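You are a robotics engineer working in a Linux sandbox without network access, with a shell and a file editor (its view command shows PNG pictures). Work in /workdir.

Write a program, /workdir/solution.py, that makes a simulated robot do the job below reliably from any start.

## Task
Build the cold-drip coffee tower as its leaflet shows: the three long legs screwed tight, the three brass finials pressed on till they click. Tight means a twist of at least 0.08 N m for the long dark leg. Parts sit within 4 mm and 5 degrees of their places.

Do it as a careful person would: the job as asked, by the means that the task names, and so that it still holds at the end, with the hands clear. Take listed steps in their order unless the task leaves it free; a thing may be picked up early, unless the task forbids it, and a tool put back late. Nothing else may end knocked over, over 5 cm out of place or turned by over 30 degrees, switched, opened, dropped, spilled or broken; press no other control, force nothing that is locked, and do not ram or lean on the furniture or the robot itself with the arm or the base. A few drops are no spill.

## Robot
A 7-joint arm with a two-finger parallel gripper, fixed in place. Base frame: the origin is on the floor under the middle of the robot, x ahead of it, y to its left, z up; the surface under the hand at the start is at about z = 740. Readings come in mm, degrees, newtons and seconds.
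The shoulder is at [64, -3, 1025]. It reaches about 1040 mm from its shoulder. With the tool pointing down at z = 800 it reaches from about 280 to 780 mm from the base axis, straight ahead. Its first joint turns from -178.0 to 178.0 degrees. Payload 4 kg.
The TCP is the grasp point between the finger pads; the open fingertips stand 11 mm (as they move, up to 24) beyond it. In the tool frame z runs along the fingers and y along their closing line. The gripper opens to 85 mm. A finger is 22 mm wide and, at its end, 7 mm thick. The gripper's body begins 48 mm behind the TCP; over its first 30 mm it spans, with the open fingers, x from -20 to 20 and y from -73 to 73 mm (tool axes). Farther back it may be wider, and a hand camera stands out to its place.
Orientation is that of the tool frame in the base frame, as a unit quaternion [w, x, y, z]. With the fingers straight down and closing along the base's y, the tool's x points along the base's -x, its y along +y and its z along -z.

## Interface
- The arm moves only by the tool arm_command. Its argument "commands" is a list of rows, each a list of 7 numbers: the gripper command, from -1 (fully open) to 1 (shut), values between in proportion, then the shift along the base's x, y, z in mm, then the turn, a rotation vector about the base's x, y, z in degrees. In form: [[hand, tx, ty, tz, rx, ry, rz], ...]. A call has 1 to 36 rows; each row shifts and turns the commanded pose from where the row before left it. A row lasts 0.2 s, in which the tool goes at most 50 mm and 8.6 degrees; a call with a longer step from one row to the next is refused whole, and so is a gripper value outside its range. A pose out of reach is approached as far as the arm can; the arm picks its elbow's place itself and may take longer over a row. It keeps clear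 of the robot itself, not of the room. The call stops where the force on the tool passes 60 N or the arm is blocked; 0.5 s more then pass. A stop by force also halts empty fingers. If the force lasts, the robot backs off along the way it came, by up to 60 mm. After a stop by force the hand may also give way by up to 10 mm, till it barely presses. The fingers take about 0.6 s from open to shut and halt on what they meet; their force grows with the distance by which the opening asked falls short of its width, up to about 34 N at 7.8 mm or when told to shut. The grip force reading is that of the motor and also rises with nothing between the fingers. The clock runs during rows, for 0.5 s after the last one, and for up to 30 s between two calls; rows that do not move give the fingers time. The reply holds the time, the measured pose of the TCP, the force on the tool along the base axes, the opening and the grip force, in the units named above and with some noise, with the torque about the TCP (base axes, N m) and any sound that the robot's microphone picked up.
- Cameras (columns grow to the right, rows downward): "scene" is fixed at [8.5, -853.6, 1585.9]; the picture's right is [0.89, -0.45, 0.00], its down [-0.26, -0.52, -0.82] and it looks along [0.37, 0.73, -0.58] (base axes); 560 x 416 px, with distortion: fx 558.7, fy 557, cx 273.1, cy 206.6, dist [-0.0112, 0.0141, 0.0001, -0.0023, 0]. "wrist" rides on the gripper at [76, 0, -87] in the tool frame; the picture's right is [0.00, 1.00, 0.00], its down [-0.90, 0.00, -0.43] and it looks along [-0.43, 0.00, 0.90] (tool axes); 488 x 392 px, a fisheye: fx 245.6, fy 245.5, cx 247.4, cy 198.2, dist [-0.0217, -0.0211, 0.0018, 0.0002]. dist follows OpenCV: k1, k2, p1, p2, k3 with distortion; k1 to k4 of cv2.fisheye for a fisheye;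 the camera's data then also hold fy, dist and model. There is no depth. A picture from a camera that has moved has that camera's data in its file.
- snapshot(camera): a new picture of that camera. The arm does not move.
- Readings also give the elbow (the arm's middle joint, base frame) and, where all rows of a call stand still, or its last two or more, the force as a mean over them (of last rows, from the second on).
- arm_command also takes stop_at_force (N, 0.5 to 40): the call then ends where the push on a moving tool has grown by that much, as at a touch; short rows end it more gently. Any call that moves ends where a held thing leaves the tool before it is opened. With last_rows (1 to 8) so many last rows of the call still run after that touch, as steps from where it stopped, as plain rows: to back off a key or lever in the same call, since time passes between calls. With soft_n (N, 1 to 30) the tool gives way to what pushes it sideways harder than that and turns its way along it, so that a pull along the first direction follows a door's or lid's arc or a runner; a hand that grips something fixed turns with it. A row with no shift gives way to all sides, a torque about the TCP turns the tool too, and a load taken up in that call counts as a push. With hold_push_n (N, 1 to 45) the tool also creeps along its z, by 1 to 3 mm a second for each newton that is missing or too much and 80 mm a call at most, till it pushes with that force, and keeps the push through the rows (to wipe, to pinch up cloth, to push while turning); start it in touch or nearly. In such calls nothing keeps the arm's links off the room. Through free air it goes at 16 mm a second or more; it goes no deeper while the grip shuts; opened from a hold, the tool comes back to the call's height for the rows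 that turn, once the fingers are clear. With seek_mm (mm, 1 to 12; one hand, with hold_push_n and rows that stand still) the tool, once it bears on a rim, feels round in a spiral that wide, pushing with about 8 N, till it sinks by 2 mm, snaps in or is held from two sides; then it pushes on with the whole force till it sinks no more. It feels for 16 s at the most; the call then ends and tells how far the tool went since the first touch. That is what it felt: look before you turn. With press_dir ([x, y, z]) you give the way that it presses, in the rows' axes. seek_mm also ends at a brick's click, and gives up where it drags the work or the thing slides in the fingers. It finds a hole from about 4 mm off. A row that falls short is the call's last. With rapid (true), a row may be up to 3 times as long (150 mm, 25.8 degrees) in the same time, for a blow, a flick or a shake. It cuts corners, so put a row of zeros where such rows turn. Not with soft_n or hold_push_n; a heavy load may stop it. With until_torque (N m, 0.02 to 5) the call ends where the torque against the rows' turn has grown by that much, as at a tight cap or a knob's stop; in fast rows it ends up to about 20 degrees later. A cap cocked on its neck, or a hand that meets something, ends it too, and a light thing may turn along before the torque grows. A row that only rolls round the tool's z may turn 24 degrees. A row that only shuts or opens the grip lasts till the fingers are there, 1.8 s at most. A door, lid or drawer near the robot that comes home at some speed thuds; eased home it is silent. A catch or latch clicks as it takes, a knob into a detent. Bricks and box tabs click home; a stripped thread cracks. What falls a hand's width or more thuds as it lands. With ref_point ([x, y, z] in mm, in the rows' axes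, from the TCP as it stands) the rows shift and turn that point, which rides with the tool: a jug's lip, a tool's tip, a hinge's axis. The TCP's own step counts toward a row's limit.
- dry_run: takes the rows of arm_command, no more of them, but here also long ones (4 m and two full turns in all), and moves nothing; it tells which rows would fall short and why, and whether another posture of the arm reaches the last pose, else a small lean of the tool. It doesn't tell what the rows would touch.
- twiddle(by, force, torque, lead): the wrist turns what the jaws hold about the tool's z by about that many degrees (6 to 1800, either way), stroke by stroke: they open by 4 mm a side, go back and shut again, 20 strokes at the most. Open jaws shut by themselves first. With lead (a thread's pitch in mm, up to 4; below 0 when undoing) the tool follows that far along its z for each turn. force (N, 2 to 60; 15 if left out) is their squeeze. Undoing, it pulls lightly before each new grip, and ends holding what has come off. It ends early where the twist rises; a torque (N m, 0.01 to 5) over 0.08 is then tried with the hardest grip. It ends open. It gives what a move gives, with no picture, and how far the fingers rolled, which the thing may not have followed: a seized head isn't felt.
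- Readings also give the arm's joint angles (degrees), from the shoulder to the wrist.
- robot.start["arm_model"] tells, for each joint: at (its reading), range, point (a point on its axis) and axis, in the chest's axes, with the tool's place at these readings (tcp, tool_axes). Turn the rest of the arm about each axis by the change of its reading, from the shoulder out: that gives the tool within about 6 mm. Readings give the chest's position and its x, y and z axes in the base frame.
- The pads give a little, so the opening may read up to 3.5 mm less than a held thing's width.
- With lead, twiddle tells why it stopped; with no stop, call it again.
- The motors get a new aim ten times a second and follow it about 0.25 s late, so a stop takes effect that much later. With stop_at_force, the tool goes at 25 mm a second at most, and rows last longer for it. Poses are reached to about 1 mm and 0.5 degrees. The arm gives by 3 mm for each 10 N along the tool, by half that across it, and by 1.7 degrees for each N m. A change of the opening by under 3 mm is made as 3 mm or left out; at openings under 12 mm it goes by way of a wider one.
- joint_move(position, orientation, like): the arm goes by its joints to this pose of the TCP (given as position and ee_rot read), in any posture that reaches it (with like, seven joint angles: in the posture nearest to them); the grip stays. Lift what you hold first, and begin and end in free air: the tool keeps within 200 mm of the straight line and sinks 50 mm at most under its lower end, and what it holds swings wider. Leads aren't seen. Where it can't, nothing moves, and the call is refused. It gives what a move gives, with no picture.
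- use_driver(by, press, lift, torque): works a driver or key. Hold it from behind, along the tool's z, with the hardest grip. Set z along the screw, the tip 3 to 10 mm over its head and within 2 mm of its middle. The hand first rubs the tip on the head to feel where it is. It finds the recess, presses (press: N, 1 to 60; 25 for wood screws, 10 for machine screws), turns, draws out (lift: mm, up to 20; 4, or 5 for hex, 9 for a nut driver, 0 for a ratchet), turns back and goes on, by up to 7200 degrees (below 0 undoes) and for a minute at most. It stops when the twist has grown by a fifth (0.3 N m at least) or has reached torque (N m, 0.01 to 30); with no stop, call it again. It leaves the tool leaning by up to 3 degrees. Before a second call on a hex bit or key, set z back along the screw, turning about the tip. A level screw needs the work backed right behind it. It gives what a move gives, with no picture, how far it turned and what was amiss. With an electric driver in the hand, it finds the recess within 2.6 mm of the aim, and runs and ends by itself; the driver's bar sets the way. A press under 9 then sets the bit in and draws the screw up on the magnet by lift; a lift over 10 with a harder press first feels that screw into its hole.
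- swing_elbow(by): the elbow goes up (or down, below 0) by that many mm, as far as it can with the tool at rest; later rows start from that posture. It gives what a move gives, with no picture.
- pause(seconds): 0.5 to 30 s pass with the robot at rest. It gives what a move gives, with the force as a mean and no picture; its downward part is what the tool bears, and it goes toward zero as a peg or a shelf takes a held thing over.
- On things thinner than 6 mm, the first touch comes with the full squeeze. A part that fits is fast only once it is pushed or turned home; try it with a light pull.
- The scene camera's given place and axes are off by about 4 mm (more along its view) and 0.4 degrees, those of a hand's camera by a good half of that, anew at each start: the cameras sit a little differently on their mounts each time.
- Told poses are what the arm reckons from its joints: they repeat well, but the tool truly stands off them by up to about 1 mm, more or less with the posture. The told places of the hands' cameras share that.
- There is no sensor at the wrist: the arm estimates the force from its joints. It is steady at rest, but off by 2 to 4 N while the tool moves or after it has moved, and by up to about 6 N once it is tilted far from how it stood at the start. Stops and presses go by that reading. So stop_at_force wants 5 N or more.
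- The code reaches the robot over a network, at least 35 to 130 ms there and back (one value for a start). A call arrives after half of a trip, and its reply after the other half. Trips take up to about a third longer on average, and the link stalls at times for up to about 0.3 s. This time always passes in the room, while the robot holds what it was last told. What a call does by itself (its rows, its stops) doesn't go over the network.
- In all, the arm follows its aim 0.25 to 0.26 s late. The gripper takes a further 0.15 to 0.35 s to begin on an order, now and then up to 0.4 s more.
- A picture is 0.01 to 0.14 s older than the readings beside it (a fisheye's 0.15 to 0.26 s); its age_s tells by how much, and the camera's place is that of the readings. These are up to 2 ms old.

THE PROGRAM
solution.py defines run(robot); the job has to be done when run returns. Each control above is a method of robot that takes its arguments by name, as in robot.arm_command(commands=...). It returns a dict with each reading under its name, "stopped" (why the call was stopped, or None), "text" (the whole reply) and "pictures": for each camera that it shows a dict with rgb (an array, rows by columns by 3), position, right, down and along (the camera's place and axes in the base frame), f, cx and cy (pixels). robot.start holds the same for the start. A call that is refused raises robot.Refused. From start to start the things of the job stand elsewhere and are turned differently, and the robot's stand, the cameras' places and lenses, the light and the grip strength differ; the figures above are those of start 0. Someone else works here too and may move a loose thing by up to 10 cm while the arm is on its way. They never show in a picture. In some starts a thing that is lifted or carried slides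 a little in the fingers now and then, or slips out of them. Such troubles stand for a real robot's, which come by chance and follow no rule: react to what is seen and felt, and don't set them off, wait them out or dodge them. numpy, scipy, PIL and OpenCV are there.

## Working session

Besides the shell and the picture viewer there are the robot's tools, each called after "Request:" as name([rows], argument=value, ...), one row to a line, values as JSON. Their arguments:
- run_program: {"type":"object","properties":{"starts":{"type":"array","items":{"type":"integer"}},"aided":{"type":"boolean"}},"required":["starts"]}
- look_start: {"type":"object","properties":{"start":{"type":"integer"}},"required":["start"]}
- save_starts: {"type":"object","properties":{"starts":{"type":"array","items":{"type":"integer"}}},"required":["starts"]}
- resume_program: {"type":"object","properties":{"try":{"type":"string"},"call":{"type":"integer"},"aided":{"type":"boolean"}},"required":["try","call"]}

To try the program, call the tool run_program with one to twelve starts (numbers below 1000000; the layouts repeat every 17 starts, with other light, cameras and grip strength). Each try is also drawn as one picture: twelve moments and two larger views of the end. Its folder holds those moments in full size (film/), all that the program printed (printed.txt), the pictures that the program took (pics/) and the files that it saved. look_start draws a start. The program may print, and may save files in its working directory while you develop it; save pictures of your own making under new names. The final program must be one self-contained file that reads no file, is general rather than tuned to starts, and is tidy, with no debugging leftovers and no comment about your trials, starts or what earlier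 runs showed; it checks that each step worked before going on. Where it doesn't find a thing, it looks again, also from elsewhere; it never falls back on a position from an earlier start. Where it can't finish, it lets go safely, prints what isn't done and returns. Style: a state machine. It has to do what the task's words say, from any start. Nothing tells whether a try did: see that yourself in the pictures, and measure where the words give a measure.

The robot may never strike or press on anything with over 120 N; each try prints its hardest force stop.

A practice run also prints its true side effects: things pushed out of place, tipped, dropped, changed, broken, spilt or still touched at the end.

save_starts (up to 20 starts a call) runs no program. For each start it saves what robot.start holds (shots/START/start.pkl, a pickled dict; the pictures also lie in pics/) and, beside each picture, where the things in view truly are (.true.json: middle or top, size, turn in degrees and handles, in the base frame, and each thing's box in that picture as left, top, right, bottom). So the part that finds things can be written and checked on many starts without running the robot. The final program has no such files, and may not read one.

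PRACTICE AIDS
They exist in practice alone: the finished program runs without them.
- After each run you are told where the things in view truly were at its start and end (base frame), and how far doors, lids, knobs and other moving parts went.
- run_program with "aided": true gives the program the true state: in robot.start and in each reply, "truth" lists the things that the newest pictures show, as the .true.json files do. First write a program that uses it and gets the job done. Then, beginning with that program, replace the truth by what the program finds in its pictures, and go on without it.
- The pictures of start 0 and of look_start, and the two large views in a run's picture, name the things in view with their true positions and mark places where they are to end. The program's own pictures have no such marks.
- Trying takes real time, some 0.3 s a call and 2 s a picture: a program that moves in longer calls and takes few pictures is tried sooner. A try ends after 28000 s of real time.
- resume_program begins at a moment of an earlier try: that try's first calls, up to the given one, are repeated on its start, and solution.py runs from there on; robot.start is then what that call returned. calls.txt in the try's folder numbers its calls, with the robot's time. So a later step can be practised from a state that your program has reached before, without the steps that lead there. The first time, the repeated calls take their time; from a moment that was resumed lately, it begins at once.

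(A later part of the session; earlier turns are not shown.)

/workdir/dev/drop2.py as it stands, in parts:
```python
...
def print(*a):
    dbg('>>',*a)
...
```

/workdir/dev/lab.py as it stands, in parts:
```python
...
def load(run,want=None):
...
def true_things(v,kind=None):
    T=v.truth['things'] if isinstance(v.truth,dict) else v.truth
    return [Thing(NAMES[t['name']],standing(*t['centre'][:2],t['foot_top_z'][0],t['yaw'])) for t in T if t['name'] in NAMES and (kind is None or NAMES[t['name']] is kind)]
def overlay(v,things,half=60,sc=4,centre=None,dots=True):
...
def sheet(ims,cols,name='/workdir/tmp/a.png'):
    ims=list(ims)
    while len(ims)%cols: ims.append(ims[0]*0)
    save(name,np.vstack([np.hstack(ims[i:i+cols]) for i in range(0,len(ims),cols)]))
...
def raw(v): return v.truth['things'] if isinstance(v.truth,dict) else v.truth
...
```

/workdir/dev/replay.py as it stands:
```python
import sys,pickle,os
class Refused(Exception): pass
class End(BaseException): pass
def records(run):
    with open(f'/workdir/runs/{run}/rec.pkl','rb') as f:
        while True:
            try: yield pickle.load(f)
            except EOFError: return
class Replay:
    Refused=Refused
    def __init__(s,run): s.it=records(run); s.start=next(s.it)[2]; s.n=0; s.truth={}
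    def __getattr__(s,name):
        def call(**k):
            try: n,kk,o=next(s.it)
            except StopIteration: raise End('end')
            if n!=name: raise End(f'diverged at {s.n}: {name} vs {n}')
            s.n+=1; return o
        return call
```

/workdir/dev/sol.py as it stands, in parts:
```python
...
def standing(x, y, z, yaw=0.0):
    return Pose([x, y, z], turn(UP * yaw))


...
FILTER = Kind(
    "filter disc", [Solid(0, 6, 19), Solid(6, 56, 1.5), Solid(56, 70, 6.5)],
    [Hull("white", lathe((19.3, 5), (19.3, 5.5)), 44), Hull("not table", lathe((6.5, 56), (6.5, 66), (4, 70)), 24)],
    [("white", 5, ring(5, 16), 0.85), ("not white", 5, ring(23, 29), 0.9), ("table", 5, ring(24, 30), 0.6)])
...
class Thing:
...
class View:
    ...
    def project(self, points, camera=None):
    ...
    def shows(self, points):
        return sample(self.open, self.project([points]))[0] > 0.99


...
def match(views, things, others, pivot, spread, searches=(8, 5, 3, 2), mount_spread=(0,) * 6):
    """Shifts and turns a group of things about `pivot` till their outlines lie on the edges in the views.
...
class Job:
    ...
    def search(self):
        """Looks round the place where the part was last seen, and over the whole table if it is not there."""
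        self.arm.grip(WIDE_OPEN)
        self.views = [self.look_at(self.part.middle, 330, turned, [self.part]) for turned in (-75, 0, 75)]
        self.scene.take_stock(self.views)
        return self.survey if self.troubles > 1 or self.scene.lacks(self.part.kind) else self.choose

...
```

```bash
cd /workdir; sed -n 596,650p runs/025_start12/log.txt | cut -c1-230
```

```text
    match blue lid 1 v 2 [-0.3  0.1 -0.2] [ 0.  -0.2  0. ] 141/144 -> [ 625.1  196.4 1036.8]
    match blue lid 1 v 2 [-0.3  0.1 -0.2] [ 0.  -0.2  0. ] 141/144 -> [ 625.1  196.4 1036.8]
    true-est [ 1.  -0.4  0.5] z [1037.0, 1052.0] tilt 0
#1278 t=2584 [16] accept blue lid [ 611.2  167.5 1129.7] j 
#1278 t=2584 [17] prepare valve pin [ 611.2  167.5 1129.7] j 
    match valve pin 1 v 1 [0.  0.4 0. ] [0. 0. 0.] 32/43 -> [453.8  15.7 752. ]
    match valve pin 1 v 1 [0.  0.4 0. ] [0. 0. 0.] 32/43 -> [453.8  15.7 752. ]
    plan grip (0, 0, 98) yaw 45 lean 15 -> [625.  196.4 964.5] tilt 0 yaw 15 lean 15 1.4s
#1282 t=2592 [17] grasp valve pin [474.5  15.8 982.7] j 
    match valve pin 1 v 1 [-0.3 -0.1  0. ] [0. 0. 0.] 31/42 -> [453.5  15.6 752. ]
    match valve pin 1 v 1 [-0.3 -0.1  0. ] [0. 0. 0.] 31/42 -> [453.5  15.6 752. ]
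    match valve pin 1 v 1 [-0.  0. -0.] [ 0.  0. -0.] 16/22 -> [453.4  15.7 752. ]
    match valve pin 1 v 1 [-0.1  0.1 -0. ] [ 0.  0. -0.] 14/22 -> [453.5  15.7 752. ]
    #1300 arm_command {} [524.3, 70.2, 1029.4] F [-0.6, -0.2, 0.0] o 38.0 ['mean force: [-0.74, -0.22, 0.33]', 'heard: thud'] 
DROP 17 valve pin from [526.6  71.8 911.7] thud
>> trouble with part 18: dropped
#1300 t=2618 [17] recover valve pin [ 524.3   70.2 1029.4] j 
#1303 t=2622 [17] search valve pin [ 524.    70.4 1079.2] j 
    identify valve pin from [477.7 158.1 985.7] score 0.29 middle [494.2  86.6 932.6] tilt 36 heading 66 5.5s true-est [  65.8   42.4 -167.6] z [747.0, 783.0] tilt 80
    identify valve pin from [559.1 129.8 766.5] score 0.69 middle [559.6 128.  769.5] tilt 86 heading 61 12.4s true-est [ 0.4  1.  -4.5] z [747.0, 783.0] tilt 80
    identify valve pin from [ 548.5  170.4 1031.7] score 0.57 middle [560.  136.8 793.8] tilt 60 heading 63 5.9s true-est [  0.   -7.8 -28.8] z [747.0, 783.0] tilt 80
    loose 1 missing [] ['rack', 'stand', 'leaflet', 'shelf rest']
#1313 t=2643 [17] prepare valve pin [ 531.8  108.9 1015.8] j 
    identify valve pin from [559.6 128.  769.5] score 0.71 middle [559.6 129.  767.2] tilt 81 heading 60 10.9s true-est [ 0.4 -0.  -2.2] z [747.0, 783.0] tilt 80
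    plan none
#1324 t=2701 [17] make_room valve pin [508.4 220.6 993.8] j 
#1324 t=2701 [17] push valve pin [508.4 220.6 993.8] j 
#1335 t=2743 [17] search valve pin [553.8 117.4 838.5] j 
    #1337 arm_command {} [568.9, 116.1, 1041.9] F [-0.6, -0.5, -0.7] o 85.1 ['heard: pop, pop, pop, thud, thud, thud'] 
    identify valve pin from [499.  122.7 985.7] score 0.23 middle [572.5 130.8 944.7] tilt 6 heading -67 5.3s true-est [  -7.5   -8.8 -185.7] z [731.0, 787.0] tilt 70
    identify valve pin from [599.3  98.3 938.7] score 0.16 middle [583.7  99.5 936.2] tilt 19 heading 113 9.4s true-est [ -18.7   22.5 -177.2] z [731.0, 787.0] tilt 70
    identify valve pin from [528.6 122.4 985.7] score 0.30 middle [ 571.4  138.6 1028.2] tilt 162 heading -76 8.5s true-est [  -6.4  -16.6 -269.2] z [731.0, 787.0] tilt 70
    loose 1 missing [] ['rack', 'stand', 'leaflet', 'shelf rest']
#1346 t=2767 [17] prepare valve pin [ 536.3  219.3 1046.6] j 
    identify valve pin from [ 571.4  138.6 1028.2] score 0.39 middle [625.7 177.  769.5] tilt 86 heading -146 9.0s true-est [-60.7 -55.  -10.5] z [731.0, 787.0] tilt 70
    plan none
#1357 t=2822 [17] make_room valve pin [ 555.4  166.6 1145.9] j 
>> trouble with part 18: the hand cannot get at the valve pin
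#1357 t=2822 [17] recover valve pin [ 555.4  166.6 1145.9] j 
#1360 t=2840 [17] search valve pin [ 555.5  166.5 1196.5] j 
    loose 1 missing [] ['rack', 'stand', 'leaflet', 'shelf rest']
#1371 t=2866 [17] survey valve pin [ 623.4  234.9 1046. ] j 
    match blue lid 10 v 11 [-3.6 -5.8  0. ] [ 0.   0.  -2.1] 320/1469 -> [ 621.4  190.5 1037. ]
    match blue lid 10 v 11 [-0.9  1.2  0. ] [ 0.   0.  -0.7] 296/1463 -> [ 624.1  197.6 1037. ]
>> trouble with part 18: the tower is not to be seen
#1407 t=2909 [17] recover valve pin [ 296.5 -508.1 1130.1] j 
#1410 t=2916 [17] search valve pin [ 296.8 -507.2 1179.9] j 
    identify valve pin from [730.5 160.4 985.7] score 0.33 middle [733.9 162.6 985.7] tilt 86 heading 157 5.5s true-est [-168.9  -40.6 -226.7] z [731.0, 787.0] tilt 70
    identify valve pin from [611.3 281.3 938.7] score 0.19 middle [ 585.2  247.8 1032.6] tilt 146 heading 53 4.9s true-est [ -20.2 -125.8 -273.6] z [731.0, 787.0] tilt 70
    identify valve pin from [511.5 144.4 985.7] score 0.00 middle [511.5 144.4 985.7] tilt 86 heading -45 0.0s true-est [  53.5  -22.4 -226.7] z [731.0, 787.0] tilt 70
    loose 1 missing [] ['rack', 'stand', 'leaflet', 'shelf rest']
#1421 t=2945 [17] survey valve pin [ 622.6  235.  1045.9] j 
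    match blue lid 10 v 11 [-3.5 -5.6  0. ] [ 0.   0.  -2.2] 301/1430 -> [ 621.5  190.8 1037. ]
    match blue lid 10 v 11 [-0.2  2.2  0. ] [ 0.   0.  -0.1] 284/1417 -> [ 624.8  198.5 1037. ]
>> trouble with part 18: the tower is not to be seen
```

```bash
cd /workdir; sed -n 208,400p runs/025_start16/log.txt | grep -v 'match' | cut -c1-210
```

```text
#476 t=1132 [6] grasp green flanged cylinder [429.1 421.3 925.6] j 
    #492 arm_command {} [470.4, 351.9, 988.1] F [0.3, 0.3, 1.1] o 66.5 ['mean force: [0.05, 0.19, 1.3]', 'heard: thud'] 
DROP 6 green flanged cylinder from [470.7 351.7 936.1] thud
>> trouble with part 7: dropped
#492 t=1155 [6] recover green flanged cylinder [470.4 351.9 988.1] j 
#495 t=1159 [6] search green flanged cylinder [ 470.5  351.7 1037.9] j 
    identify green flanged cylinder from [584.6 482.4 767.9] score 0.47 middle [584.9 485.8 767.9] tilt 99 heading -34 7.4s true-est [-0.9  0.2  0.1] z [730.0, 805.0] tilt 100
    identify green flanged cylinder from [554.9 492.9 771.5] score 0.41 middle [584.9 485.8 767.9] tilt 99 heading -34 6.4s true-est [-0.9  0.2  0.1] z [730.0, 805.0] tilt 100
    identify green flanged cylinder from [588.4 462.3 771.5] score 0.36 middle [584.8 485.7 767.9] tilt 99 heading -34 9.6s true-est [-0.8  0.3  0.1] z [730.0, 805.0] tilt 100
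    loose 12 missing [] ['rack', 'stand', 'leaflet', 'shelf rest']
#505 t=1178 [6] prepare green flanged cylinder [455.3 384.6 992.2] j 
    identify green flanged cylinder from [584.9 485.8 767.9] score 0.48 middle [584.8 485.3 767.9] tilt 99 heading -34 5.6s true-est [-0.8  0.7  0.1] z [730.0, 805.0] tilt 100
    plan none
    plan none
    plan none
    plan none
    plan none
    plan none
    plan none
    plan none
    plan none
    plan none
    plan grip (0, 0, 46) yaw 146 lean -15 -> [423.9 418.8 748. ] tilt 99 yaw -0 lean -15 0.3s
#517 t=1229 [6] grasp green flanged cylinder [569.5 496.2 866.3] j 
#529 t=1250 [6] carry green flanged cylinder [595.3 478.2 781. ] j [48 72  0 33 15 74 94]
    #530 arm_command {} [595.8, 478.1, 800.9] F [-1.1, -0.4, 1.1] o 40.8 ['stopped in row 7: the held thing left the tool 
>> trouble with part 7: the arm was stopped on its way: stopped in row 7: the held thing left the tool; the commanded pose is now the measured one
#530 t=1252 [6] recover green flanged cylinder [595.8 478.1 800.9] j 
#533 t=1256 [6] search green flanged cylinder [595.5 478.1 850.8] j 
    identify green flanged cylinder from [587.6 479.4 767.9] score 0.53 middle [588.4 483.9 767.9] tilt 99 heading -30 4.6s true-est [-1.4  0.1 -0.9] z [728.0, 806.0] tilt 98
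    identify green flanged cylinder from [605.6 506.4 787.9] score 0.53 middle [588.4 483.9 767.9] tilt 99 heading -30 4.8s true-est [-1.4  0.1 -0.9] z [728.0, 806.0] tilt 98
    identify green flanged cylinder from [566.8 507.9 771.5] score 0.48 middle [588.4 483.9 767.9] tilt 99 heading -30 7.2s true-est [-1.4  0.1 -0.9] z [728.0, 806.0] tilt 98
    loose 12 missing [] ['rack', 'stand', 'leaflet', 'shelf rest']
#544 t=1278 [6] survey green flanged cylinder [598.6 426.1 986.7] j 
    loose 12 missing [] ['shelf rest', 'rack', 'stand', 'leaflet']
#581 t=1343 [6] prepare green flanged cylinder [ 296.7 -508.2 1129.9] j 
    identify green flanged cylinder from [588.4 483.9 767.9] score 0.46 middle [587.7 483.6 767.4] tilt 97 heading -30 4.9s true-est [-0.7  0.4 -0.4] z [728.0, 806.0] tilt 98
    plan none
    plan none
    plan none
    plan none
    plan none
    plan none
    plan none
    plan none
    plan none
    plan none
    plan grip (0, 0, 46) yaw 150 lean -15 -> [405.3 415.6 748. ] tilt 99 yaw -0 lean -13 0.3s
#594 t=1384 [6] grasp green flanged cylinder [572.8 494.6 866.3] j 
#605 t=1404 [6] carry green flanged cylinder [597.8 477.3 780.7] j [ 39  74 -38  35  52  78  87]
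#610 t=1415 [6] put_down green flanged cylinder [391.9 415.6 815.8] j 
    #620 arm_command {'stop_at_force': 7.0} [392.7, 415.3, 780.9] F [-2.1, -1.6, 1.9] o 46.1 ["stopped in row 5: touch 
#620 t=1433 [6] release green flanged cylinder [392.7 415.3 780.9] j 
#623 t=1436 [6] search green flanged cylinder [392.2 415.4 831.8] j 
    loose 12 missing [] ['shelf rest', 'rack', 'stand', 'leaflet']
#633 t=1455 [6] survey green flanged cylinder [383.7 445.7 991.1] j 
    loose 12 missing [] ['shelf rest', 'rack', 'stand', 'leaflet']
#669 t=1498 [6] prepare green flanged cylinder [ 296.7 -507.1 1129.9] j 
    identify green flanged cylinder from [405.3 415.6 767.9] score 0.43 middle [405.4 397.5 767.9] tilt 99 heading 173 1.5s true-est [-0.4  0.5  0.1] z [723.0, 813.0] tilt 100
    plan grip (0, 0, 46) yaw 173 lean -53 -> [405.3 415.6 744. ] tilt 0 yaw -45 lean 46 0.3s
#682 t=1538 [6] grasp green flanged cylinder [388.4 422.9 866.9] j 
#707 t=1568 [6] carry green flanged cylinder [382.1 399.5 779.1] j [ 55  63 -38 108  96  84  20]
#712 t=1582 [6] put_down green flanged cylinder [395.5 425.7 827.1] j 
    #722 arm_command {'stop_at_force': 7.0} [394.6, 427.5, 790.7] F [-1.3, -2.1, 1.7] o 46.1 ["stopped in row 6: touch 
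#722 t=1600 [6] release green flanged cylinder [394.6 427.5 790.7] j 
#725 t=1604 [6] search green flanged cylinder [394.3 426.9 829.8] j 
    loose 12 missing [] ['shelf rest', 'rack', 'stand', 'leaflet']
#735 t=1622 [6] survey green flanged cylinder [383.7 445.4 991.9] j 
    loose 12 missing [] ['shelf rest', 'rack', 'stand', 'leaflet']
#771 t=1668 [6] prepare green flanged cylinder [ 297.  -508.4 1129.7] j 
    identify green flanged cylinder from [405.3 415.6 769. ] score 0.53 middle [406. 416. 769.] tilt 0 heading 0 2.4s true-est [-0.  1.  0.] z [740.0, 798.0] tilt 0
    plan grip (0, 0, 45) yaw 45 lean 0 -> [527.2 245.2 866. ] tilt 0 yaw 30 lean 0 0.2s
#783 t=1707 [6] grasp green flanged cylinder [387.7 422.9 867.6] j 
#793 t=1725 [6] carry green flanged cylinder [406.1 416.2 791.4] j [ 29  55 -40  84  39  56 -34]
#797 t=1734 [6] seat green flanged cylinder [527.5 245.8 972. ] j [  4  40 -44  74  27  77 -18]
    #803 arm_command {'stop_at_force': 7.0} [527.1, 245.3, 917.5] F [-0.8, -1.2, 2.2] o 46.1 ["stopped in row 28: touch 
#803 t=1751 [6] release green flanged cylinder [527.1 245.3 917.5] j 
#805 t=1753 [6] check green flanged cylinder [527.2 245.3 917.5] j 
    true-est [-0.7  0.3  0. ] z [866.0, 924.0] tilt 0
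#813 t=1768 [6] accept green flanged cylinder [ 522.4  231.3 1006.7] j 
#813 t=1768 [7] prepare filter disc [ 522.4  231.3 1006.7] j 
    plan grip (0, 0, 63) yaw 15 lean 0 -> [527.7 244.7 870. ] tilt 0 yaw 30 lean 0 0.9s
#818 t=1778 [7] grasp filter disc [686.2 182.7 937.1] j 
#829 t=1792 [7] carry filter disc [704.5 187.5 821.5] j [14 62 -6 45  6 73 -4]
#833 t=1801 [7] seat filter disc [ 527.4  244.4 1039.9] j [ 21  31 -11  66   6  83  -2]
    #846 arm_command {'stop_at_force': 7.0} [528.0, 245.9, 951.3] F [-1.1, -0.1, 3.2] o 12.8 ["stopped in row 28: touch 
#846 t=1832 [7] release filter disc [528.  245.9 951.3] j 
#848 t=1834 [7] check filter disc [528.1 245.9 951.3] j 
>> trouble with part 8: the filter disc is not to be seen in its place
#856 t=1849 [7] recover filter disc [ 524.5  231.8 1022. ] j 
#859 t=1853 [7] search filter disc [ 524.   231.4 1072.2] j 
    loose 11 missing [] ['shelf rest', 'rack', 'stand', 'leaflet']
#869 t=1874 [7] prepare filter disc [ 519.7  280.8 1128.1] j 
>> trouble with part 8: the filter disc is not where it was
#874 t=1883 [7] recover filter disc [ 540.7  251.4 1066.8] j 
#877 t=1886 [7] search filter disc [ 540.8  251.9 1116.7] j 
    identify filter disc from [ 819.2 -149.5  773.6] score 0.30 middle [ 843.9 -200.8  753.6] tilt 102 heading -102 0.8s true-est [-316.9  445.8  151.4] z [870.0, 940.0] tilt 0
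    identify filter disc from [ 840.8 -149.5  773.6] score 0.30 middle [ 850.1 -187.6  753.6] tilt 102 heading -24 4.2s true-est [-323.1  432.6  151.4] z [870.0, 940.0] tilt 0
    identify filter disc from [427.  663.5 773.6] score 0.31 middle [420.3 680.1 753.6] tilt 102 heading -55 6.3s true-est [ 106.7 -435.1  151.4] z [870.0, 940.0] tilt 0
    loose 11 missing [] ['shelf rest', 'rack', 'stand', 'leaflet']
#887 t=1904 [7] survey filter disc [ 519.8  280.7 1127.8] j 
    loose 11 missing [] ['shelf rest', 'rack', 'stand', 'leaflet']
#923 t=1964 [7] prepare filter disc [ 296.6 -507.7 1130. ] j 
    identify filter disc from [393.4 720.8 775. ] score 0.27 middle [393.1 737.2 758. ] tilt 97 heading 91 7.5s true-est [ 133.9 -492.2  147. ] z [870.0, 940.0] tilt 0
    plan none
    plan none
    plan none
    plan none
    plan none
    plan none
    plan none
    plan none
    plan none
    plan none
    plan grip (0, 0, 63) yaw 91 lean 30 -> [401.2 419.6 748. ] tilt 102 yaw 120 lean 25 0.4s
#936 t=2011 [7] grasp filter disc [346.1 687.7 927.1] j 
    #949 arm_command {'stop_at_force': 9.0} [393.1, 760.1, 787.2] F [0.6, -0.7, 2.6] o 26.9 ["stopped in row 12: touch 
>> trouble with part 8: the fingers met something on their way to the filter disc
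#949 t=2041 [7] recover filter disc [393.1 760.1 787.2] j 
#952 t=2045 [7] search filter disc [392.5 760.1 837.9] j 
    #954 arm_command {} [343.6, 701.1, 975.8] F [-0.3, -1.7, 1.6] o 85.2 ['mean force: [-0.07, -1.6, 1.77]', 'heard: thud, thud'] 
    identify filter disc from [750.9 504.4 773.6] score 0.07 middle [757.2 458.3 768.1] tilt 149 heading -12 3.4s true-est [-230.2 -213.3  136.9] z [870.0, 940.0] tilt 0
    identify filter disc from [747.7 378.8 773.6] score 0.06 middle [764.8 366.5 767.5] tilt 125 heading -63 3.4s true-est [-237.8 -121.5  137.5] z [870.0, 940.0] tilt 0
    identify filter disc from [790.  442.1 753.6] score 0.06 middle [766.7 465.8 767.7] tilt 76 heading 136 6.4s true-est [-239.7 -220.8  137.3] z [870.0, 940.0] tilt 0
    loose 10 missing ['filter disc'] ['shelf rest', 'rack', 'stand', 'leaflet']
#962 t=2060 [7] survey filter disc [399.2 676.7 975.6] j 
```

```bash
cd /workdir; sed -n 343,366p runs/025_start16/log.txt | cut -c1-210; echo ....; sed -n 400,530p runs/025_start16/log.txt | grep -v 'match' | cut -c1-210; cd dev; cat > q.py <<'E'
from lab import *
ims=[]
V=load('025_start16',lambda n,s,st,p: 846<n<876)
L=list(V.values()); print([v.n for v in L])
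t=Thing(FILTER,standing(527.5,245,870))
for v in L: ims.append(overlay(v,[t],45,5))
sheet(ims,3)
E
python q.py
```

```text
    match filter disc 1 v 1 [0. 0. 0.] [ 0.  0. -0.] 41/48 -> [527.2 244.3 958.4]
    match filter disc 1 v 1 [-0.1  0.   1.8] [-0.   0.8 -0. ] 45/48 -> [528.1 244.7 960.2]
    match filter disc 1 v 1 [-0.1 -0.   1.8] [-0.   0.8  0. ] 45/48 -> [528.1 244.7 960.2]
    match green flange 7 v 1 [0.4 0.2 0. ] [0.  0.  0.1] 166/196 -> [528.1 245.  866. ]
    match green flange 7 v 1 [0.4 0.2 0. ] [0.  0.  0.1] 166/196 -> [528.1 245.  866. ]
#833 t=1801 [7] seat filter disc [ 527.4  244.4 1039.9] j [ 21  31 -11  66   6  83  -2]
    #846 arm_command {'stop_at_force': 7.0} [528.0, 245.9, 951.3] F [-1.1, -0.1, 3.2] o 12.8 ["stopped in row 28: touch 
#846 t=1832 [7] release filter disc [528.  245.9 951.3] j 
#848 t=1834 [7] check filter disc [528.1 245.9 951.3] j 
    match green flange 7 v 2 [-0.3 -0.2  0. ] [ 0.   0.  -0.1] 411/471 -> [527.8 244.7 866. ]
    match green flange 7 v 2 [-0.3 -0.2  0. ] [ 0.   0.  -0.1] 412/471 -> [527.8 244.7 866. ]
    match filter disc 1 v 2 [-0.5 -0.3  0. ] [0.2 1.4 0. ] 33/95 -> [526.5 244.5 870. ]
    match filter disc 1 v 2 [-0.2 -0.6 -0. ] [-0.4  1.4  0. ] 33/95 -> [526.7 243.9 870. ]
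>> trouble with part 8: the filter disc is not to be seen in its place
#856 t=1849 [7] recover filter disc [ 524.5  231.8 1022. ] j 
#859 t=1853 [7] search filter disc [ 524.   231.4 1072.2] j 
    loose 11 missing [] ['shelf rest', 'rack', 'stand', 'leaflet']
#869 t=1874 [7] prepare filter disc [ 519.7  280.8 1128.1] j 
    match filter disc 1 v 1 [-9.5 -4.1  0. ] [0. 0. 0.] 16/43 -> [518.3 240.6 870. ]
    match filter disc 1 v 1 [0.5 1.2 0. ] [0. 0. 0.] 20/44 -> [528.3 245.9 870. ]
>> trouble with part 8: the filter disc is not where it was
#874 t=1883 [7] recover filter disc [ 540.7  251.4 1066.8] j 
#877 t=1886 [7] search filter disc [ 540.8  251.9 1116.7] j 
    identify filter disc from [ 819.2 -149.5  773.6] score 0.30 middle [ 843.9 -200.8  753.6] tilt 102 heading -102 0.8s true-est [-316.9  445.8  151.4] z [870.0, 940.0] tilt 0
....
    loose 10 missing ['filter disc'] ['shelf rest', 'rack', 'stand', 'leaflet']
#999 t=2122 [7] accept filter disc [ 296.  -507.  1130.2] j 
#999 t=2122 [8] prepare short post [ 296.  -507.  1130.2] j 
    plan grip (0, 0, 68) yaw 60 lean 0 -> [585.1 245.9 886. ] tilt 0 yaw 15 lean 0 0.2s
#1005 t=2150 [8] grasp short post [613.6  84.  985. ] j 
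#1027 t=2177 [8] carry short post [593.   82.  827.8] j [-15  52 -44  83  39  61  22]
#1031 t=2185 [8] seat short post [ 586.4  246.  1013.2] j [ 10  44 -38  54  25  89 -24]
    #1040 arm_command {'stop_at_force': 7.0} [585.7, 245.6, 959.6] F [-1.0, -0.6, 2.4] o 17.7 ["stopped in row 27: touch 
#1040 t=2206 [8] release short post [585.7 245.6 959.6] j 
#1042 t=2208 [8] check short post [586.4 244.8 959.4] j 
    true-est [-0.5 -0.3  0. ] z [886.0, 990.0] tilt 0
#1050 t=2223 [8] accept short post [ 580.6  232.  1072.4] j 
#1050 t=2223 [9] prepare short post [ 580.6  232.  1072.4] j 
    plan grip (0, 0, 68) yaw 60 lean 0 -> [492.3 184.7 886. ] tilt 0 yaw 30 lean 0 0.2s
#1055 t=2233 [9] grasp short post [611.3  27.7 983.5] j 
#1076 t=2259 [9] carry short post [589.8  26.8 827.1] j [ -6  44 -16  86  14  52  46]
#1080 t=2269 [9] seat short post [ 492.8  184.7 1012.3] j [ 14  24 -13  82   5  74   3]
    #1096 arm_command {'stop_at_force': 7.0} [493.7, 184.8, 973.7] F [-2.8, -0.1, 2.1] o 17.7 ["stopped in row 12: touch 
    #1097 arm_command {'hold_push_n': 10} [493.8, 185.2, 973.6] F [-5.0, -0.3, 10.6] o 17.7 ['mean force: [-4.63, -0.27, 9.06]'] 
#1099 t=2299 [9] probe short post [493.9 184.7 993.6] j 
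    #1107 arm_command {'stop_at_force': 7.0} [495.9, 179.3, 991.6] F [-1.6, -2.1, 3.7] o 17.7 ["stopped in row 7: touch 
#1111 t=2310 [9] peck short post [496.  179.5 994.5] j 
    #1117 arm_command {'stop_at_force': 7.0} [492.3, 185.1, 973.7] F [-0.2, -1.6, 2.3] o 17.7 ["stopped in row 27: touch 
#1117 t=2321 [9] release short post [492.3 185.1 973.7] j 
#1119 t=2323 [9] check short post [492.2 184.9 973.9] j 
    true-est [-0.3  0.2  0. ] z [886.0, 990.0] tilt 0
#1127 t=2338 [9] accept short post [ 487.   170.6 1072.9] j 
#1127 t=2338 [10] prepare short post [ 487.   170.6 1072.9] j 
    plan grip (0, 0, 68) yaw 0 lean 0 -> [491.  305.3 886. ] tilt 0 yaw 30 lean 0 0.2s
#1132 t=2347 [10] grasp short post [607.9 -28.8 983.6] j 
#1150 t=2370 [10] carry short post [587.3 -29.  827.4] j [-4 43 -1 86  1 51  3]
#1155 t=2382 [10] seat short post [ 490.5  304.9 1012.2] j [ 29  32 -10  70   5  79  -9]
    #1166 arm_command {'stop_at_force': 7.0} [491.5, 305.4, 959.5] F [-1.5, -1.1, 3.9] o 18.0 ["stopped in row 26: touch 
#1166 t=2404 [10] release short post [491.5 305.4 959.5] j 
#1168 t=2406 [10] check short post [492.3 304.7 959.5] j 
    true-est [-0.4  0.3  0. ] z [886.0, 990.0] tilt 0
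#1176 t=2421 [10] accept short post [ 488.9  290.4 1072.7] j 
#1176 t=2421 [11] prepare walnut plate [ 488.9  290.4 1072.7] j 
    plan grip (0, -48.2, 4) yaw -11 lean 0 -> [527.2 245.  971. ] tilt 0 yaw 0 lean 0 0.2s
#1181 t=2432 [11] grasp walnut plate [436.4 569.5 893. ] j 
    #1195 arm_command {} [521.4, 331.9, 1038.2] F [-1.0, -0.8, 2.1] o 64.8 ['mean force: [-0.76, -1.06, 1.89]', 'heard: thud'] 
DROP 11 walnut plate from [ 525.   380.2 1021.9] thud
>> trouble with part 12: dropped
#1195 t=2456 [11] recover walnut plate [ 521.4  331.9 1038.2] j 
#1198 t=2459 [11] search walnut plate [ 521.6  331.6 1087.4] j 
    identify walnut plate from [597.7 339.5 764.1] score 0.69 middle [600.1 343.4 764. ] tilt 17 heading 55 13.1s true-est [-1.   0.2  0.4] z [740.0, 781.0] tilt 16
    identify walnut plate from [456.7 144.5 764.1] score 0.20 middle [439.9 126.  744.1] tilt 0 heading 0 6.1s true-est [ 98.  107.3 138. ] z [878.0, 886.0] tilt 0
    identify walnut plate from [552.8 339.  890.3] score 0.33 middle [600.1 343.3 764. ] tilt 17 heading 56 15.2s true-est [-1.1  0.2  0.4] z [740.0, 781.0] tilt 16
    loose 7 missing [] ['shelf rest', 'rack', 'stand', 'leaflet']
#1208 t=2478 [11] prepare walnut plate [510.1 414.2 967.4] j 
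    identify walnut plate from [600.1 343.4 764. ] score 0.61 middle [599.1 343.1 764. ] tilt 16 heading 57 15.1s true-est [-0.1  0.4  0.3] z [740.0, 781.0] tilt 16
    plan grip (0, 48.2, 4) yaw 58 lean -16 -> [527.2 245.  971. ] tilt 0 yaw 0 lean 0 0.8s
#1219 t=2534 [11] grasp walnut plate [579.2 375.5 891.6] j 
#1240 t=2574 [11] carry walnut plate [560.3 372.2 776.2] j [40 72  3 32  2 91 19]
    #1242 arm_command {} [506.8, 283.4, 1041.2] F [0.0, -0.5, 1.0] o 52.0 ['heard: thud, thud, thud'] 
#1245 t=2589 [11] seat walnut plate [ 526.4  295.  1041.2] j [ 38  34  13  60  -8  86 -27]
#1252 t=2608 [11] probe walnut plate [ 527.   295.  1003.5] j 
>> trouble with part 12: the seat is not to be felt where it should be
#1258 t=2620 [11] recover walnut plate [526.4 288.4 980.4] j 
#1260 t=2622 [11] carry walnut plate [526.2 288.4 990.9] j [ 38  35  12  68  -7  77 -26]
>> trouble with part 12: there is no free way for the hand
#1261 t=2624 [11] recover walnut plate [ 526.9  287.7 1010.8] j 
#1263 t=2626 [11] carry walnut plate [ 526.2  287.8 1020.1] j [ 38  34  12  64  -7  82 -26]
[853, 856, 863, 866, 869, 874]
```

View /workdir/tmp/a.png

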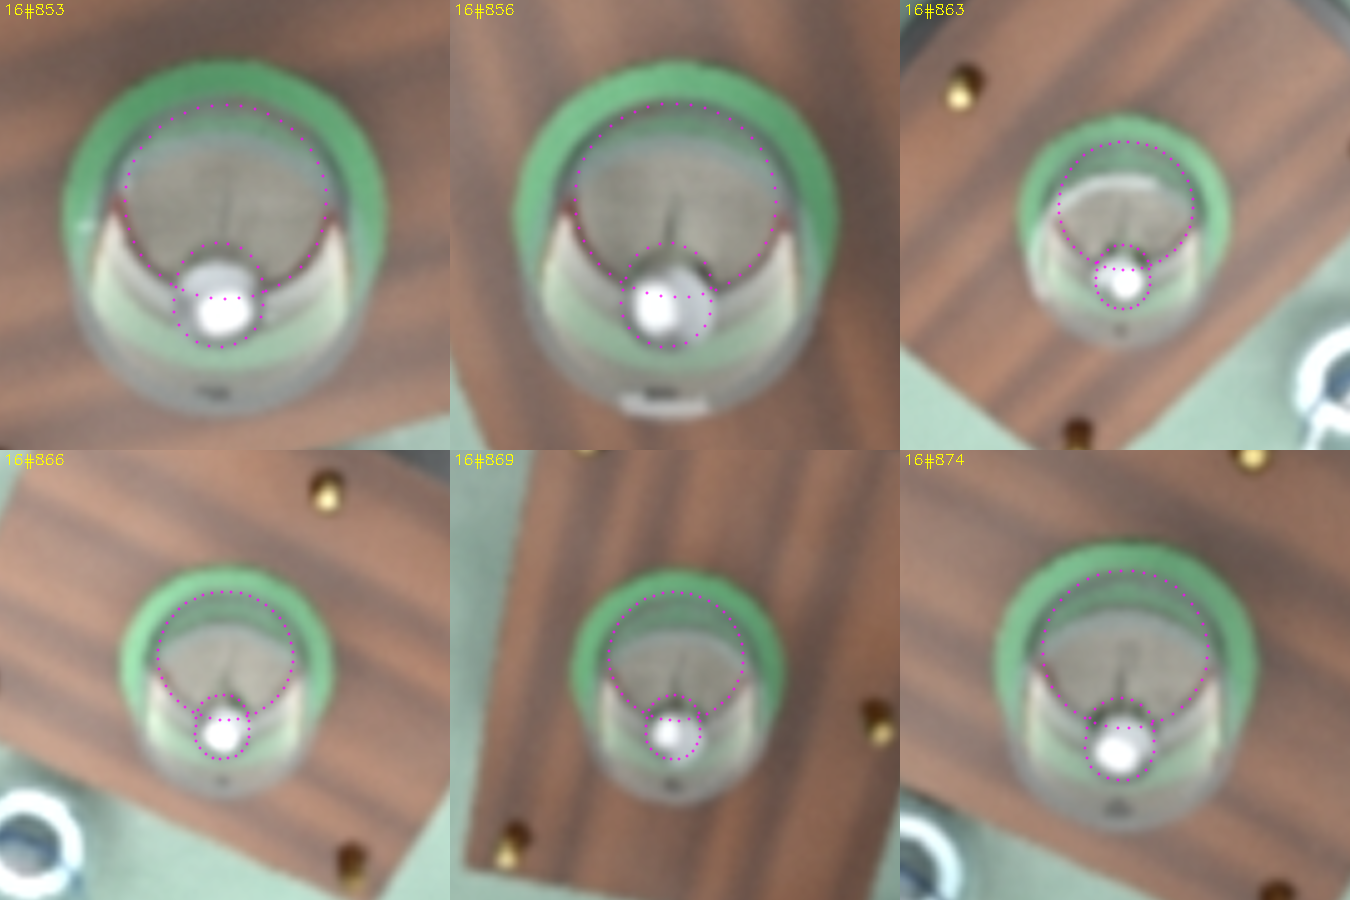

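```bash
cd /workdir; sed -n 331,375p runs/025_start1/log.txt | cut -c1-210; echo; echo ==== 3; sed -n 33,110p runs/025_start3/log.txt | cut -c1-210
```

```text
DROP 7 filter disc from [434.3 -61.4 888.9] thud
>> trouble with part 8: dropped
#787 t=1771 [7] recover filter disc [434.4 -61.4 970.1] j 
#790 t=1775 [7] search filter disc [ 433.7  -62.  1019.9] j 
    identify filter disc from [ 789.9 -296.3  773.6] score 0.22 middle [ 808.8 -339.5  753.6] tilt 102 heading -34 0.3s true-est [-424.8  -42.5   -0.6] z [720.0, 786.0] tilt 101
    identify filter disc from [ 792.5 -297.3  773.6] score 0.27 middle [ 830.1 -339.1  753.6] tilt 102 heading -28 0.6s true-est [-446.1  -42.9   -0.6] z [720.0, 786.0] tilt 101
    identify filter disc from [ 399.8 -327.6  773.6] score 0.22 middle [ 398.  -331.2  777.3] tilt 40 heading -88 6.3s true-est [-14.  -50.8 -24.3] z [720.0, 786.0] tilt 101
    loose 10 missing ['filter disc'] ['rack', 'stand', 'leaflet', 'shelf rest']
#800 t=1795 [7] survey filter disc [449.  -27.1 997.9] j 
    match green flange 7 v 11 [0.5 0.5 0. ] [ 0.   0.  -0.1] 1833/2154 -> [537.4  91.4 866. ]
    match green flange 7 v 11 [0.5 0.5 0. ] [ 0.   0.  -0.1] 1833/2154 -> [537.4  91.4 866. ]
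    identify filter disc from [512.6 110.9 899.8] score 0.14 middle [542.4  95.4 911.9] tilt 126 heading 7 7.9s true-est [-158.4 -477.4 -158.9] z [720.0, 786.0] tilt 101
    identify filter disc from [775.4 172.2 773.6] score 0.05 middle [788.1 202.1 760.1] tilt 87 heading -1 7.2s true-est [-404.1 -584.1   -7.1] z [720.0, 786.0] tilt 101
    identify filter disc from [784.4 100.2 773.6] score 0.07 middle [750.6 139.9 760.5] tilt 90 heading 85 5.8s true-est [-366.6 -521.9   -7.5] z [720.0, 786.0] tilt 101
    loose 11 missing [] ['shelf rest', 'rack', 'stand', 'leaflet']
#836 t=1848 [7] prepare filter disc [ 297.8 -507.3 1129.6] j 
    identify filter disc from [381.1 565.2 775. ] score 0.23 middle [394.9 587.8 753.6] tilt 102 heading 80 0.6s true-est [ -10.9 -969.8   -0.6] z [720.0, 786.0] tilt 101
>> trouble with part 8: the filter disc is not where it was
#849 t=1914 [7] recover filter disc [359.7 570.4 878.2] j 
#852 t=1918 [7] search filter disc [360.  570.5 928.1] j 
    identify filter disc from [385.3 615.2 795. ] score 0.31 middle [396.3 577.3 753.6] tilt 102 heading -89 0.7s true-est [ -12.3 -959.3   -0.6] z [720.0, 786.0] tilt 101
    identify filter disc from [411.1 575.5 753.6] score 0.36 middle [381.1 581.  753.2] tilt 100 heading 103 6.3s true-est [   2.9 -963.    -0.2] z [720.0, 786.0] tilt 101
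    identify filter disc from [390.8 564.2 753.6] score 0.31 middle [396.3 577.3 753.6] tilt 102 heading -89 0.9s true-est [ -12.3 -959.3   -0.6] z [720.0, 786.0] tilt 101
    loose 11 missing [] ['shelf rest', 'rack', 'stand', 'leaflet']
#863 t=1942 [7] survey filter disc [402.5 580.8 979.7] j 
    match green flange 7 v 11 [-0.  0.  0.] [0. 0. 0.] 1853/2159 -> [537.4  91.4 866. ]
    match green flange 7 v 11 [-0.  0.  0.] [0. 0. 0.] 1854/2160 -> [537.4  91.4 866. ]
    loose 11 missing [] ['shelf rest', 'rack', 'stand', 'leaflet']
#899 t=1998 [7] prepare filter disc [ 297.  -507.4 1129.7] j 
    identify filter disc from [381.1 581.  753.2] score 0.20 middle [389.  581.6 753.6] tilt 102 heading 114 0.7s true-est [  -5.  -963.6   -0.6] z [720.0, 786.0] tilt 101
>> trouble with part 8: the filter disc is not where it was
#912 t=2042 [7] recover filter disc [360.7 586.2 857.3] j 
#915 t=2046 [7] search filter disc [359.9 586.  907.3] j 
    identify filter disc from [385.3 615.2 795. ] score 0.34 middle [392.5 585.4 753.6] tilt 102 heading -83 0.8s true-est [  -8.5 -967.4   -0.6] z [720.0, 786.0] tilt 101
    identify filter disc from [393.8 564.2 753.6] score 0.35 middle [400.2 577.4 753.6] tilt 102 heading -89 1.4s true-est [ -16.2 -959.4   -0.6] z [720.0, 786.0] tilt 101
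    identify filter disc from [738.3 501.3 773.6] score 0.04 middle [746.6 477.5 769.5] tilt 73 heading 128 4.6s true-est [-362.6 -859.5  -16.5] z [720.0, 786.0] tilt 101
    loose 11 missing [] ['shelf rest', 'rack', 'stand', 'leaflet']
#926 t=2069 [7] survey filter disc [395.7 574.6 979.6] j 
    match green flange 7 v 11 [0.1 0.  0. ] [ 0.   0.  -0.1] 1822/2146 -> [537.5  91.4 866. ]
    match green flange 7 v 11 [0.1 0.  0. ] [ 0.  0. -0.] 1827/2146 -> [537.5  91.4 866. ]
    loose 11 missing [] ['shelf rest', 'rack', 'stand', 'leaflet']
#962 t=2124 [7] prepare filter disc [ 296.4 -507.3 1130.9] j 
    identify filter disc from [392.5 585.4 753.6] score 0.18 middle [393.5 584.7 753.6] tilt 102 heading -109 0.4s true-est [  -9.5 -966.7   -0.6] z [720.0, 786.0] tilt 101
>> trouble with part 8: the filter disc is not where it was
#975 t=2167 [7] recover filter disc [372.1 592.2 857.6] j 

==== 3
DROP 0 long leg from [657.1 183.9 797.7] 
>> trouble with part 1: dropped
#120 t=214 [0] recover long leg [657.2 183.8 900.8] j 
#123 t=218 [0] search long leg [657.4 184.2 950.8] j 
    identify long leg from [783.  243.2 749. ] score 1.04 middle [785.1 243.2 749. ] tilt 90 heading 91 5.6s true-est [ 0.9 -1.2  0. ] z [737.0, 761.0] tilt 90
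    identify long leg from [784.4 248.3 749. ] score 1.00 middle [785.1 243.2 749. ] tilt 90 heading 91 10.0s true-est [ 0.9 -1.2  0. ] z [737.0, 761.0] tilt 90
    identify long leg from [784.4 210.1 749. ] score 0.98 middle [785.1 243.  749. ] tilt 90 heading 91 6.1s true-est [ 0.9 -1.   0. ] z [737.0, 761.0] tilt 90
    loose 18 missing [] ['rack', 'stand', 'leaflet', 'shelf rest']
#133 t=238 [0] prepare long leg [ 655.4  220.4 1033.6] j 
    identify long leg from [785.1 243.2 749. ] score 0.92 middle [785.4 242.4 749. ] tilt 90 heading 91 4.3s true-est [ 0.6 -0.4  0. ] z [737.0, 761.0] tilt 90
#144 t=288 [0] make_room long leg [747.7 261.6 881.3] j 
#144 t=288 [0] push long leg [747.7 261.6 881.3] j 
#151 t=314 [0] search long leg [788.7 226.7 816.7] j 
    identify long leg from [774.  249.2 749. ] score 1.03 middle [773.  246.4 749. ] tilt 90 heading 89 4.7s true-est [1.  0.6 0. ] z [736.0, 761.0] tilt 90
    identify long leg from [772.4 257.3 749. ] score 0.94 middle [773.  246.6 749. ] tilt 90 heading 89 5.1s true-est [1.  0.4 0. ] z [736.0, 761.0] tilt 90
    identify long leg from [772.4 216.1 749. ] score 1.02 middle [773.  246.4 749. ] tilt 90 heading 89 7.2s true-est [1.  0.6 0. ] z [736.0, 761.0] tilt 90
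    loose 18 missing [] ['rack', 'stand', 'leaflet', 'shelf rest']
#161 t=332 [0] prepare long leg [741.8 219.4 966.6] j 
    identify long leg from [773.  246.4 749. ] score 0.94 middle [772.8 246.8 749. ] tilt 90 heading 90 3.6s true-est [1.2 0.2 0. ] z [736.0, 761.0] tilt 90
    plan none
    plan none
    plan none
    plan none
    plan none
    plan none
    plan none
    plan none
    plan none
    plan none
    plan none
    plan none
    plan none
    plan none
#172 t=381 [0] make_room long leg [736.  264.6 881.2] j 
#172 t=381 [0] push long leg [736.  264.6 881.2] j 
#182 t=418 [0] search long leg [753.4 199.  816.2] j 
    identify long leg from [786.  252.2 769. ] score 1.01 middle [786.9 252.  749. ] tilt 90 heading 91 5.0s true-est [0.1 0.  0. ] z [737.0, 761.0] tilt 90
    identify long leg from [787.4 257.3 749. ] score 0.98 middle [786.9 252.  749. ] tilt 90 heading 91 5.1s true-est [ 0.1 -0.   0. ] z [737.0, 761.0] tilt 90
    identify long leg from [784.4 219.1 769. ] score 0.95 middle [786.9 251.9 749. ] tilt 90 heading 91 3.9s true-est [0.1 0.1 0. ] z [737.0, 761.0] tilt 90
    loose 18 missing [] ['rack', 'stand', 'leaflet', 'shelf rest']
#192 t=436 [0] prepare long leg [757.7 229.1 966.7] j 
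    identify long leg from [786.9 252.  749. ] score 0.92 middle [786.6 252.5 749. ] tilt 90 heading 91 3.9s true-est [ 0.4 -0.5  0. ] z [737.0, 761.0] tilt 90
#203 t=481 [0] make_room long leg [749.6 269.9 880.8] j 
#203 t=481 [0] push long leg [749.6 269.9 880.8] j 
#218 t=514 [0] search long leg [789.7 237.1 816. ] j 
    identify long leg from [777.  258.2 749. ] score 1.00 middle [773.9 256.1 749. ] tilt 90 heading 90 4.3s true-est [ 1.1 -0.1  0. ] z [738.0, 760.0] tilt 90
    identify long leg from [772.4 263.3 749. ] score 0.94 middle [773.9 256.2 749. ] tilt 90 heading 90 5.0s true-est [ 1.1 -0.2  0. ] z [738.0, 760.0] tilt 90
    identify long leg from [772.4 228.1 749. ] score 1.00 middle [773.9 256.  749. ] tilt 90 heading 90 4.0s true-est [ 1.1 -0.   0. ] z [738.0, 760.0] tilt 90
    loose 18 missing [] ['rack', 'stand', 'leaflet', 'shelf rest']
#228 t=531 [0] prepare long leg [743.7 229.8 966.6] j 
    identify long leg from [773.9 256.1 749. ] score 0.98 middle [773.6 256.5 749. ] tilt 90 heading 90 4.4s true-est [ 1.4 -0.5  0. ] z [738.0, 760.0] tilt 90
    plan none
    plan none
    plan none
    plan none
    plan none
    plan none
    plan none
    plan none
    plan none
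    plan none
    plan none
    plan none
    plan none
    plan none
#240 t=577 [0] make_room long leg [736.5 273.7 881.5] j 
#240 t=577 [0] push long leg [736.5 273.7 881.5] j 
#255 t=618 [0] search long leg [767.2 203.2 816. ] j 
    identify long leg from [780.  291.2 749. ] score 0.99 middle [776.2 289.9 749. ] tilt 90 heading 89 3.9s true-est [0.8 0.1 0. ] z [738.0, 760.0] tilt 90
    identify long leg from [775.4 302.3 749. ] score 0.89 middle [776.2 290.  749. ] tilt 90 heading 89 4.5s true-est [0.8 0.  0. ] z [738.0, 760.0] tilt 90
    identify long leg from [775.4 261.1 749. ] score 0.99 middle [776.2 289.8 749. ] tilt 90 heading 89 3.4s true-est [0.8 0.2 0. ] z [738.0, 760.0] tilt 90
    loose 18 missing [] ['rack', 'stand', 'leaflet', 'shelf rest']
#265 t=636 [0] prepare long leg [750.7 238.9 966.9] j 
    identify long leg from [776.2 289.9 749. ] score 0.94 middle [776.1 290.4 749. ] tilt 90 heading 89 3.9s true-est [ 0.9 -0.4  0. ] z [738.0, 760.0] tilt 90
    plan none
    plan none
    plan none
    plan none
```

```bash
cd /workdir; python - <<'E'
import re,glob,collections,numpy as np
S=collections.defaultdict(list)
for f in sorted(glob.glob('runs/0[12]*/log.txt')):
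    if int(f[5:8])<17: continue
    L=open(f).read().split('\n')
    for i,l in enumerate(L):
        m=re.match(r'#\d+ t=\d+ \[\d+\] (check|prepare|grasp) ([a-z ]+?) \[',l)
        if m:
            j=i+1; r=[]
            while j<len(L) and L[j].startswith('    match'):
                q=re.search(r' 1 v \d .* (\d+)/(\d+) ->',L[j])
                if q: r.append(int(q[1])/max(int(q[2]),1))
                j+=1
            if r: S[m[1],m[2]].append(max(r[-2:] if m[1]=='check' else r[:2]))
for k in sorted(S):
    v=np.sort(S[k]); print(k,len(v),np.round(v[:6],2),'med',round(np.median(v),2))
E
```

```text
('check', 'blue banded tank') 18 [0.88 0.9  0.92 0.92 0.93 0.94] med 0.96
('check', 'blue lid') 16 [0.7  0.78 0.81 0.91 0.95 0.96] med 0.98
('check', 'brass finial') 58 [0.72 0.72 0.75 0.75 0.76 0.76] med 0.9
('check', 'filter disc') 25 [0.35 0.43 0.43 0.47 0.48 0.48] med 0.59
('check', 'green flanged cylinder') 27 [0.9  0.92 0.92 0.92 0.92 0.92] med 0.93
('check', 'long leg') 91 [0.9  0.9  0.92 0.92 0.92 0.92] med 0.97
('check', 'red banded beaker') 28 [0.82 0.82 0.82 0.82 0.82 0.83] med 0.86
('check', 'red funnel lid') 28 [0.97 0.97 0.97 0.97 0.97 0.97] med 0.99
('check', 'short post') 75 [0.78 0.78 0.84 0.84 0.86 0.86] med 0.96
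('check', 'valve pin') 15 [0.51 0.53 0.56 0.56 0.74 0.79] med 0.79
('check', 'walnut plate') 47 [0.39 0.87 0.88 0.88 0.88 0.89] med 0.91
('grasp', 'blue banded tank') 23 [0.68 0.68 0.85 0.87 0.88 0.92] med 0.97
('grasp', 'blue lid') 32 [0.69 0.78 0.78 0.78 0.78 0.78] med 0.81
('grasp', 'brass finial') 106 [0.   0.   0.   0.28 0.28 0.31] med 1.0
('grasp', 'filter disc') 43 [0.26 0.39 0.43 0.48 0.48 0.49] med 0.85
('grasp', 'green flanged cylinder') 41 [0.62 0.65 0.65 0.67 0.68 0.72] med 0.93
('grasp', 'long leg') 131 [0.   0.79 0.83 0.87 0.87 0.87] med 0.93
('grasp', 'red banded beaker') 48 [0.   0.   0.07 0.35 0.43 0.77] med 0.98
('grasp', 'red funnel lid') 37 [0.   0.74 0.79 0.83 0.83 0.83] med 0.88
('grasp', 'short post') 109 [0.51 0.57 0.62 0.64 0.7  0.74] med 0.98
('grasp', 'valve pin') 24 [0.62 0.69 0.69 0.74 0.74 0.74] med 0.81
('grasp', 'walnut plate') 58 [0.71 0.74 0.75 0.81 0.83 0.84] med 0.96
('prepare', 'blue banded tank') 20 [0.8  0.87 0.87 0.88 0.88 0.9 ] med 0.9
('prepare', 'blue lid') 23 [0.96 0.97 0.97 0.97 0.97 0.97] med 0.99
('prepare', 'brass finial') 69 [0.81 0.86 0.92 0.94 0.94 0.94] med 1.0
('prepare', 'filter disc') 32 [0.45 0.76 0.78 0.81 0.82 0.82] med 0.88
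('prepare', 'green flanged cylinder') 31 [0.75 0.77 0.87 0.87 0.87 0.88] med 0.93
('prepare', 'long leg') 82 [0.69 0.78 0.79 0.8  0.82 0.82] med 0.94
('prepare', 'red banded beaker') 34 [0.8  0.83 0.83 0.87 0.87 0.87] med 0.96
('prepare', 'red funnel lid') 30 [0.97 0.97 1.   1.   1.   1.  ] med 1.0
('prepare', 'short post') 86 [0.48 0.88 0.89 0.91 0.91 0.91] med 0.98
('prepare', 'valve pin') 20 [0.71 0.74 0.74 0.77 0.79 0.79] med 0.84
('prepare', 'walnut plate') 53 [0.84 0.85 0.86 0.86 0.86 0.86] med 0.89
```

```bash
cd /workdir/dev; cat > q.py <<'E'
from lab import *
ims=[]
V=load('025_start1',lambda n,s,st,p: 787<n<850)
L=list(V.values()); print([v.n for v in L])
P=np.array([384,-382,753.])
for v in L:
    if v.shows([P])[0]:
        u=v.project(P); ims.append(overlay(v,[],50,4,centre=u))
print(len(ims))
V=load('025_start1',lambda n,s,st,p: s==7 and st in('grasp','prepare') and n<787)
for v in V.values():
    t=true_things(v,FILTER)[0]; ims.append(overlay(v,[t],50,4))
V=load('025_start8',lambda n,s,st,p: s==7 and st in('grasp','prepare'))
for v in list(V.values())[3:9]:
    t=[t for t in raw(v) if 'filter disc' in t['name']][0]; ims.append(overlay(v,[],50,4,centre=v.project(np.array(t['centre']))))
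sheet(ims[:20],5)
E
python q.py
```

```text
[794, 797, 800, 806, 809, 812, 815, 818, 821, 824, 827, 830, 833, 836, 843, 846, 849]
9
```

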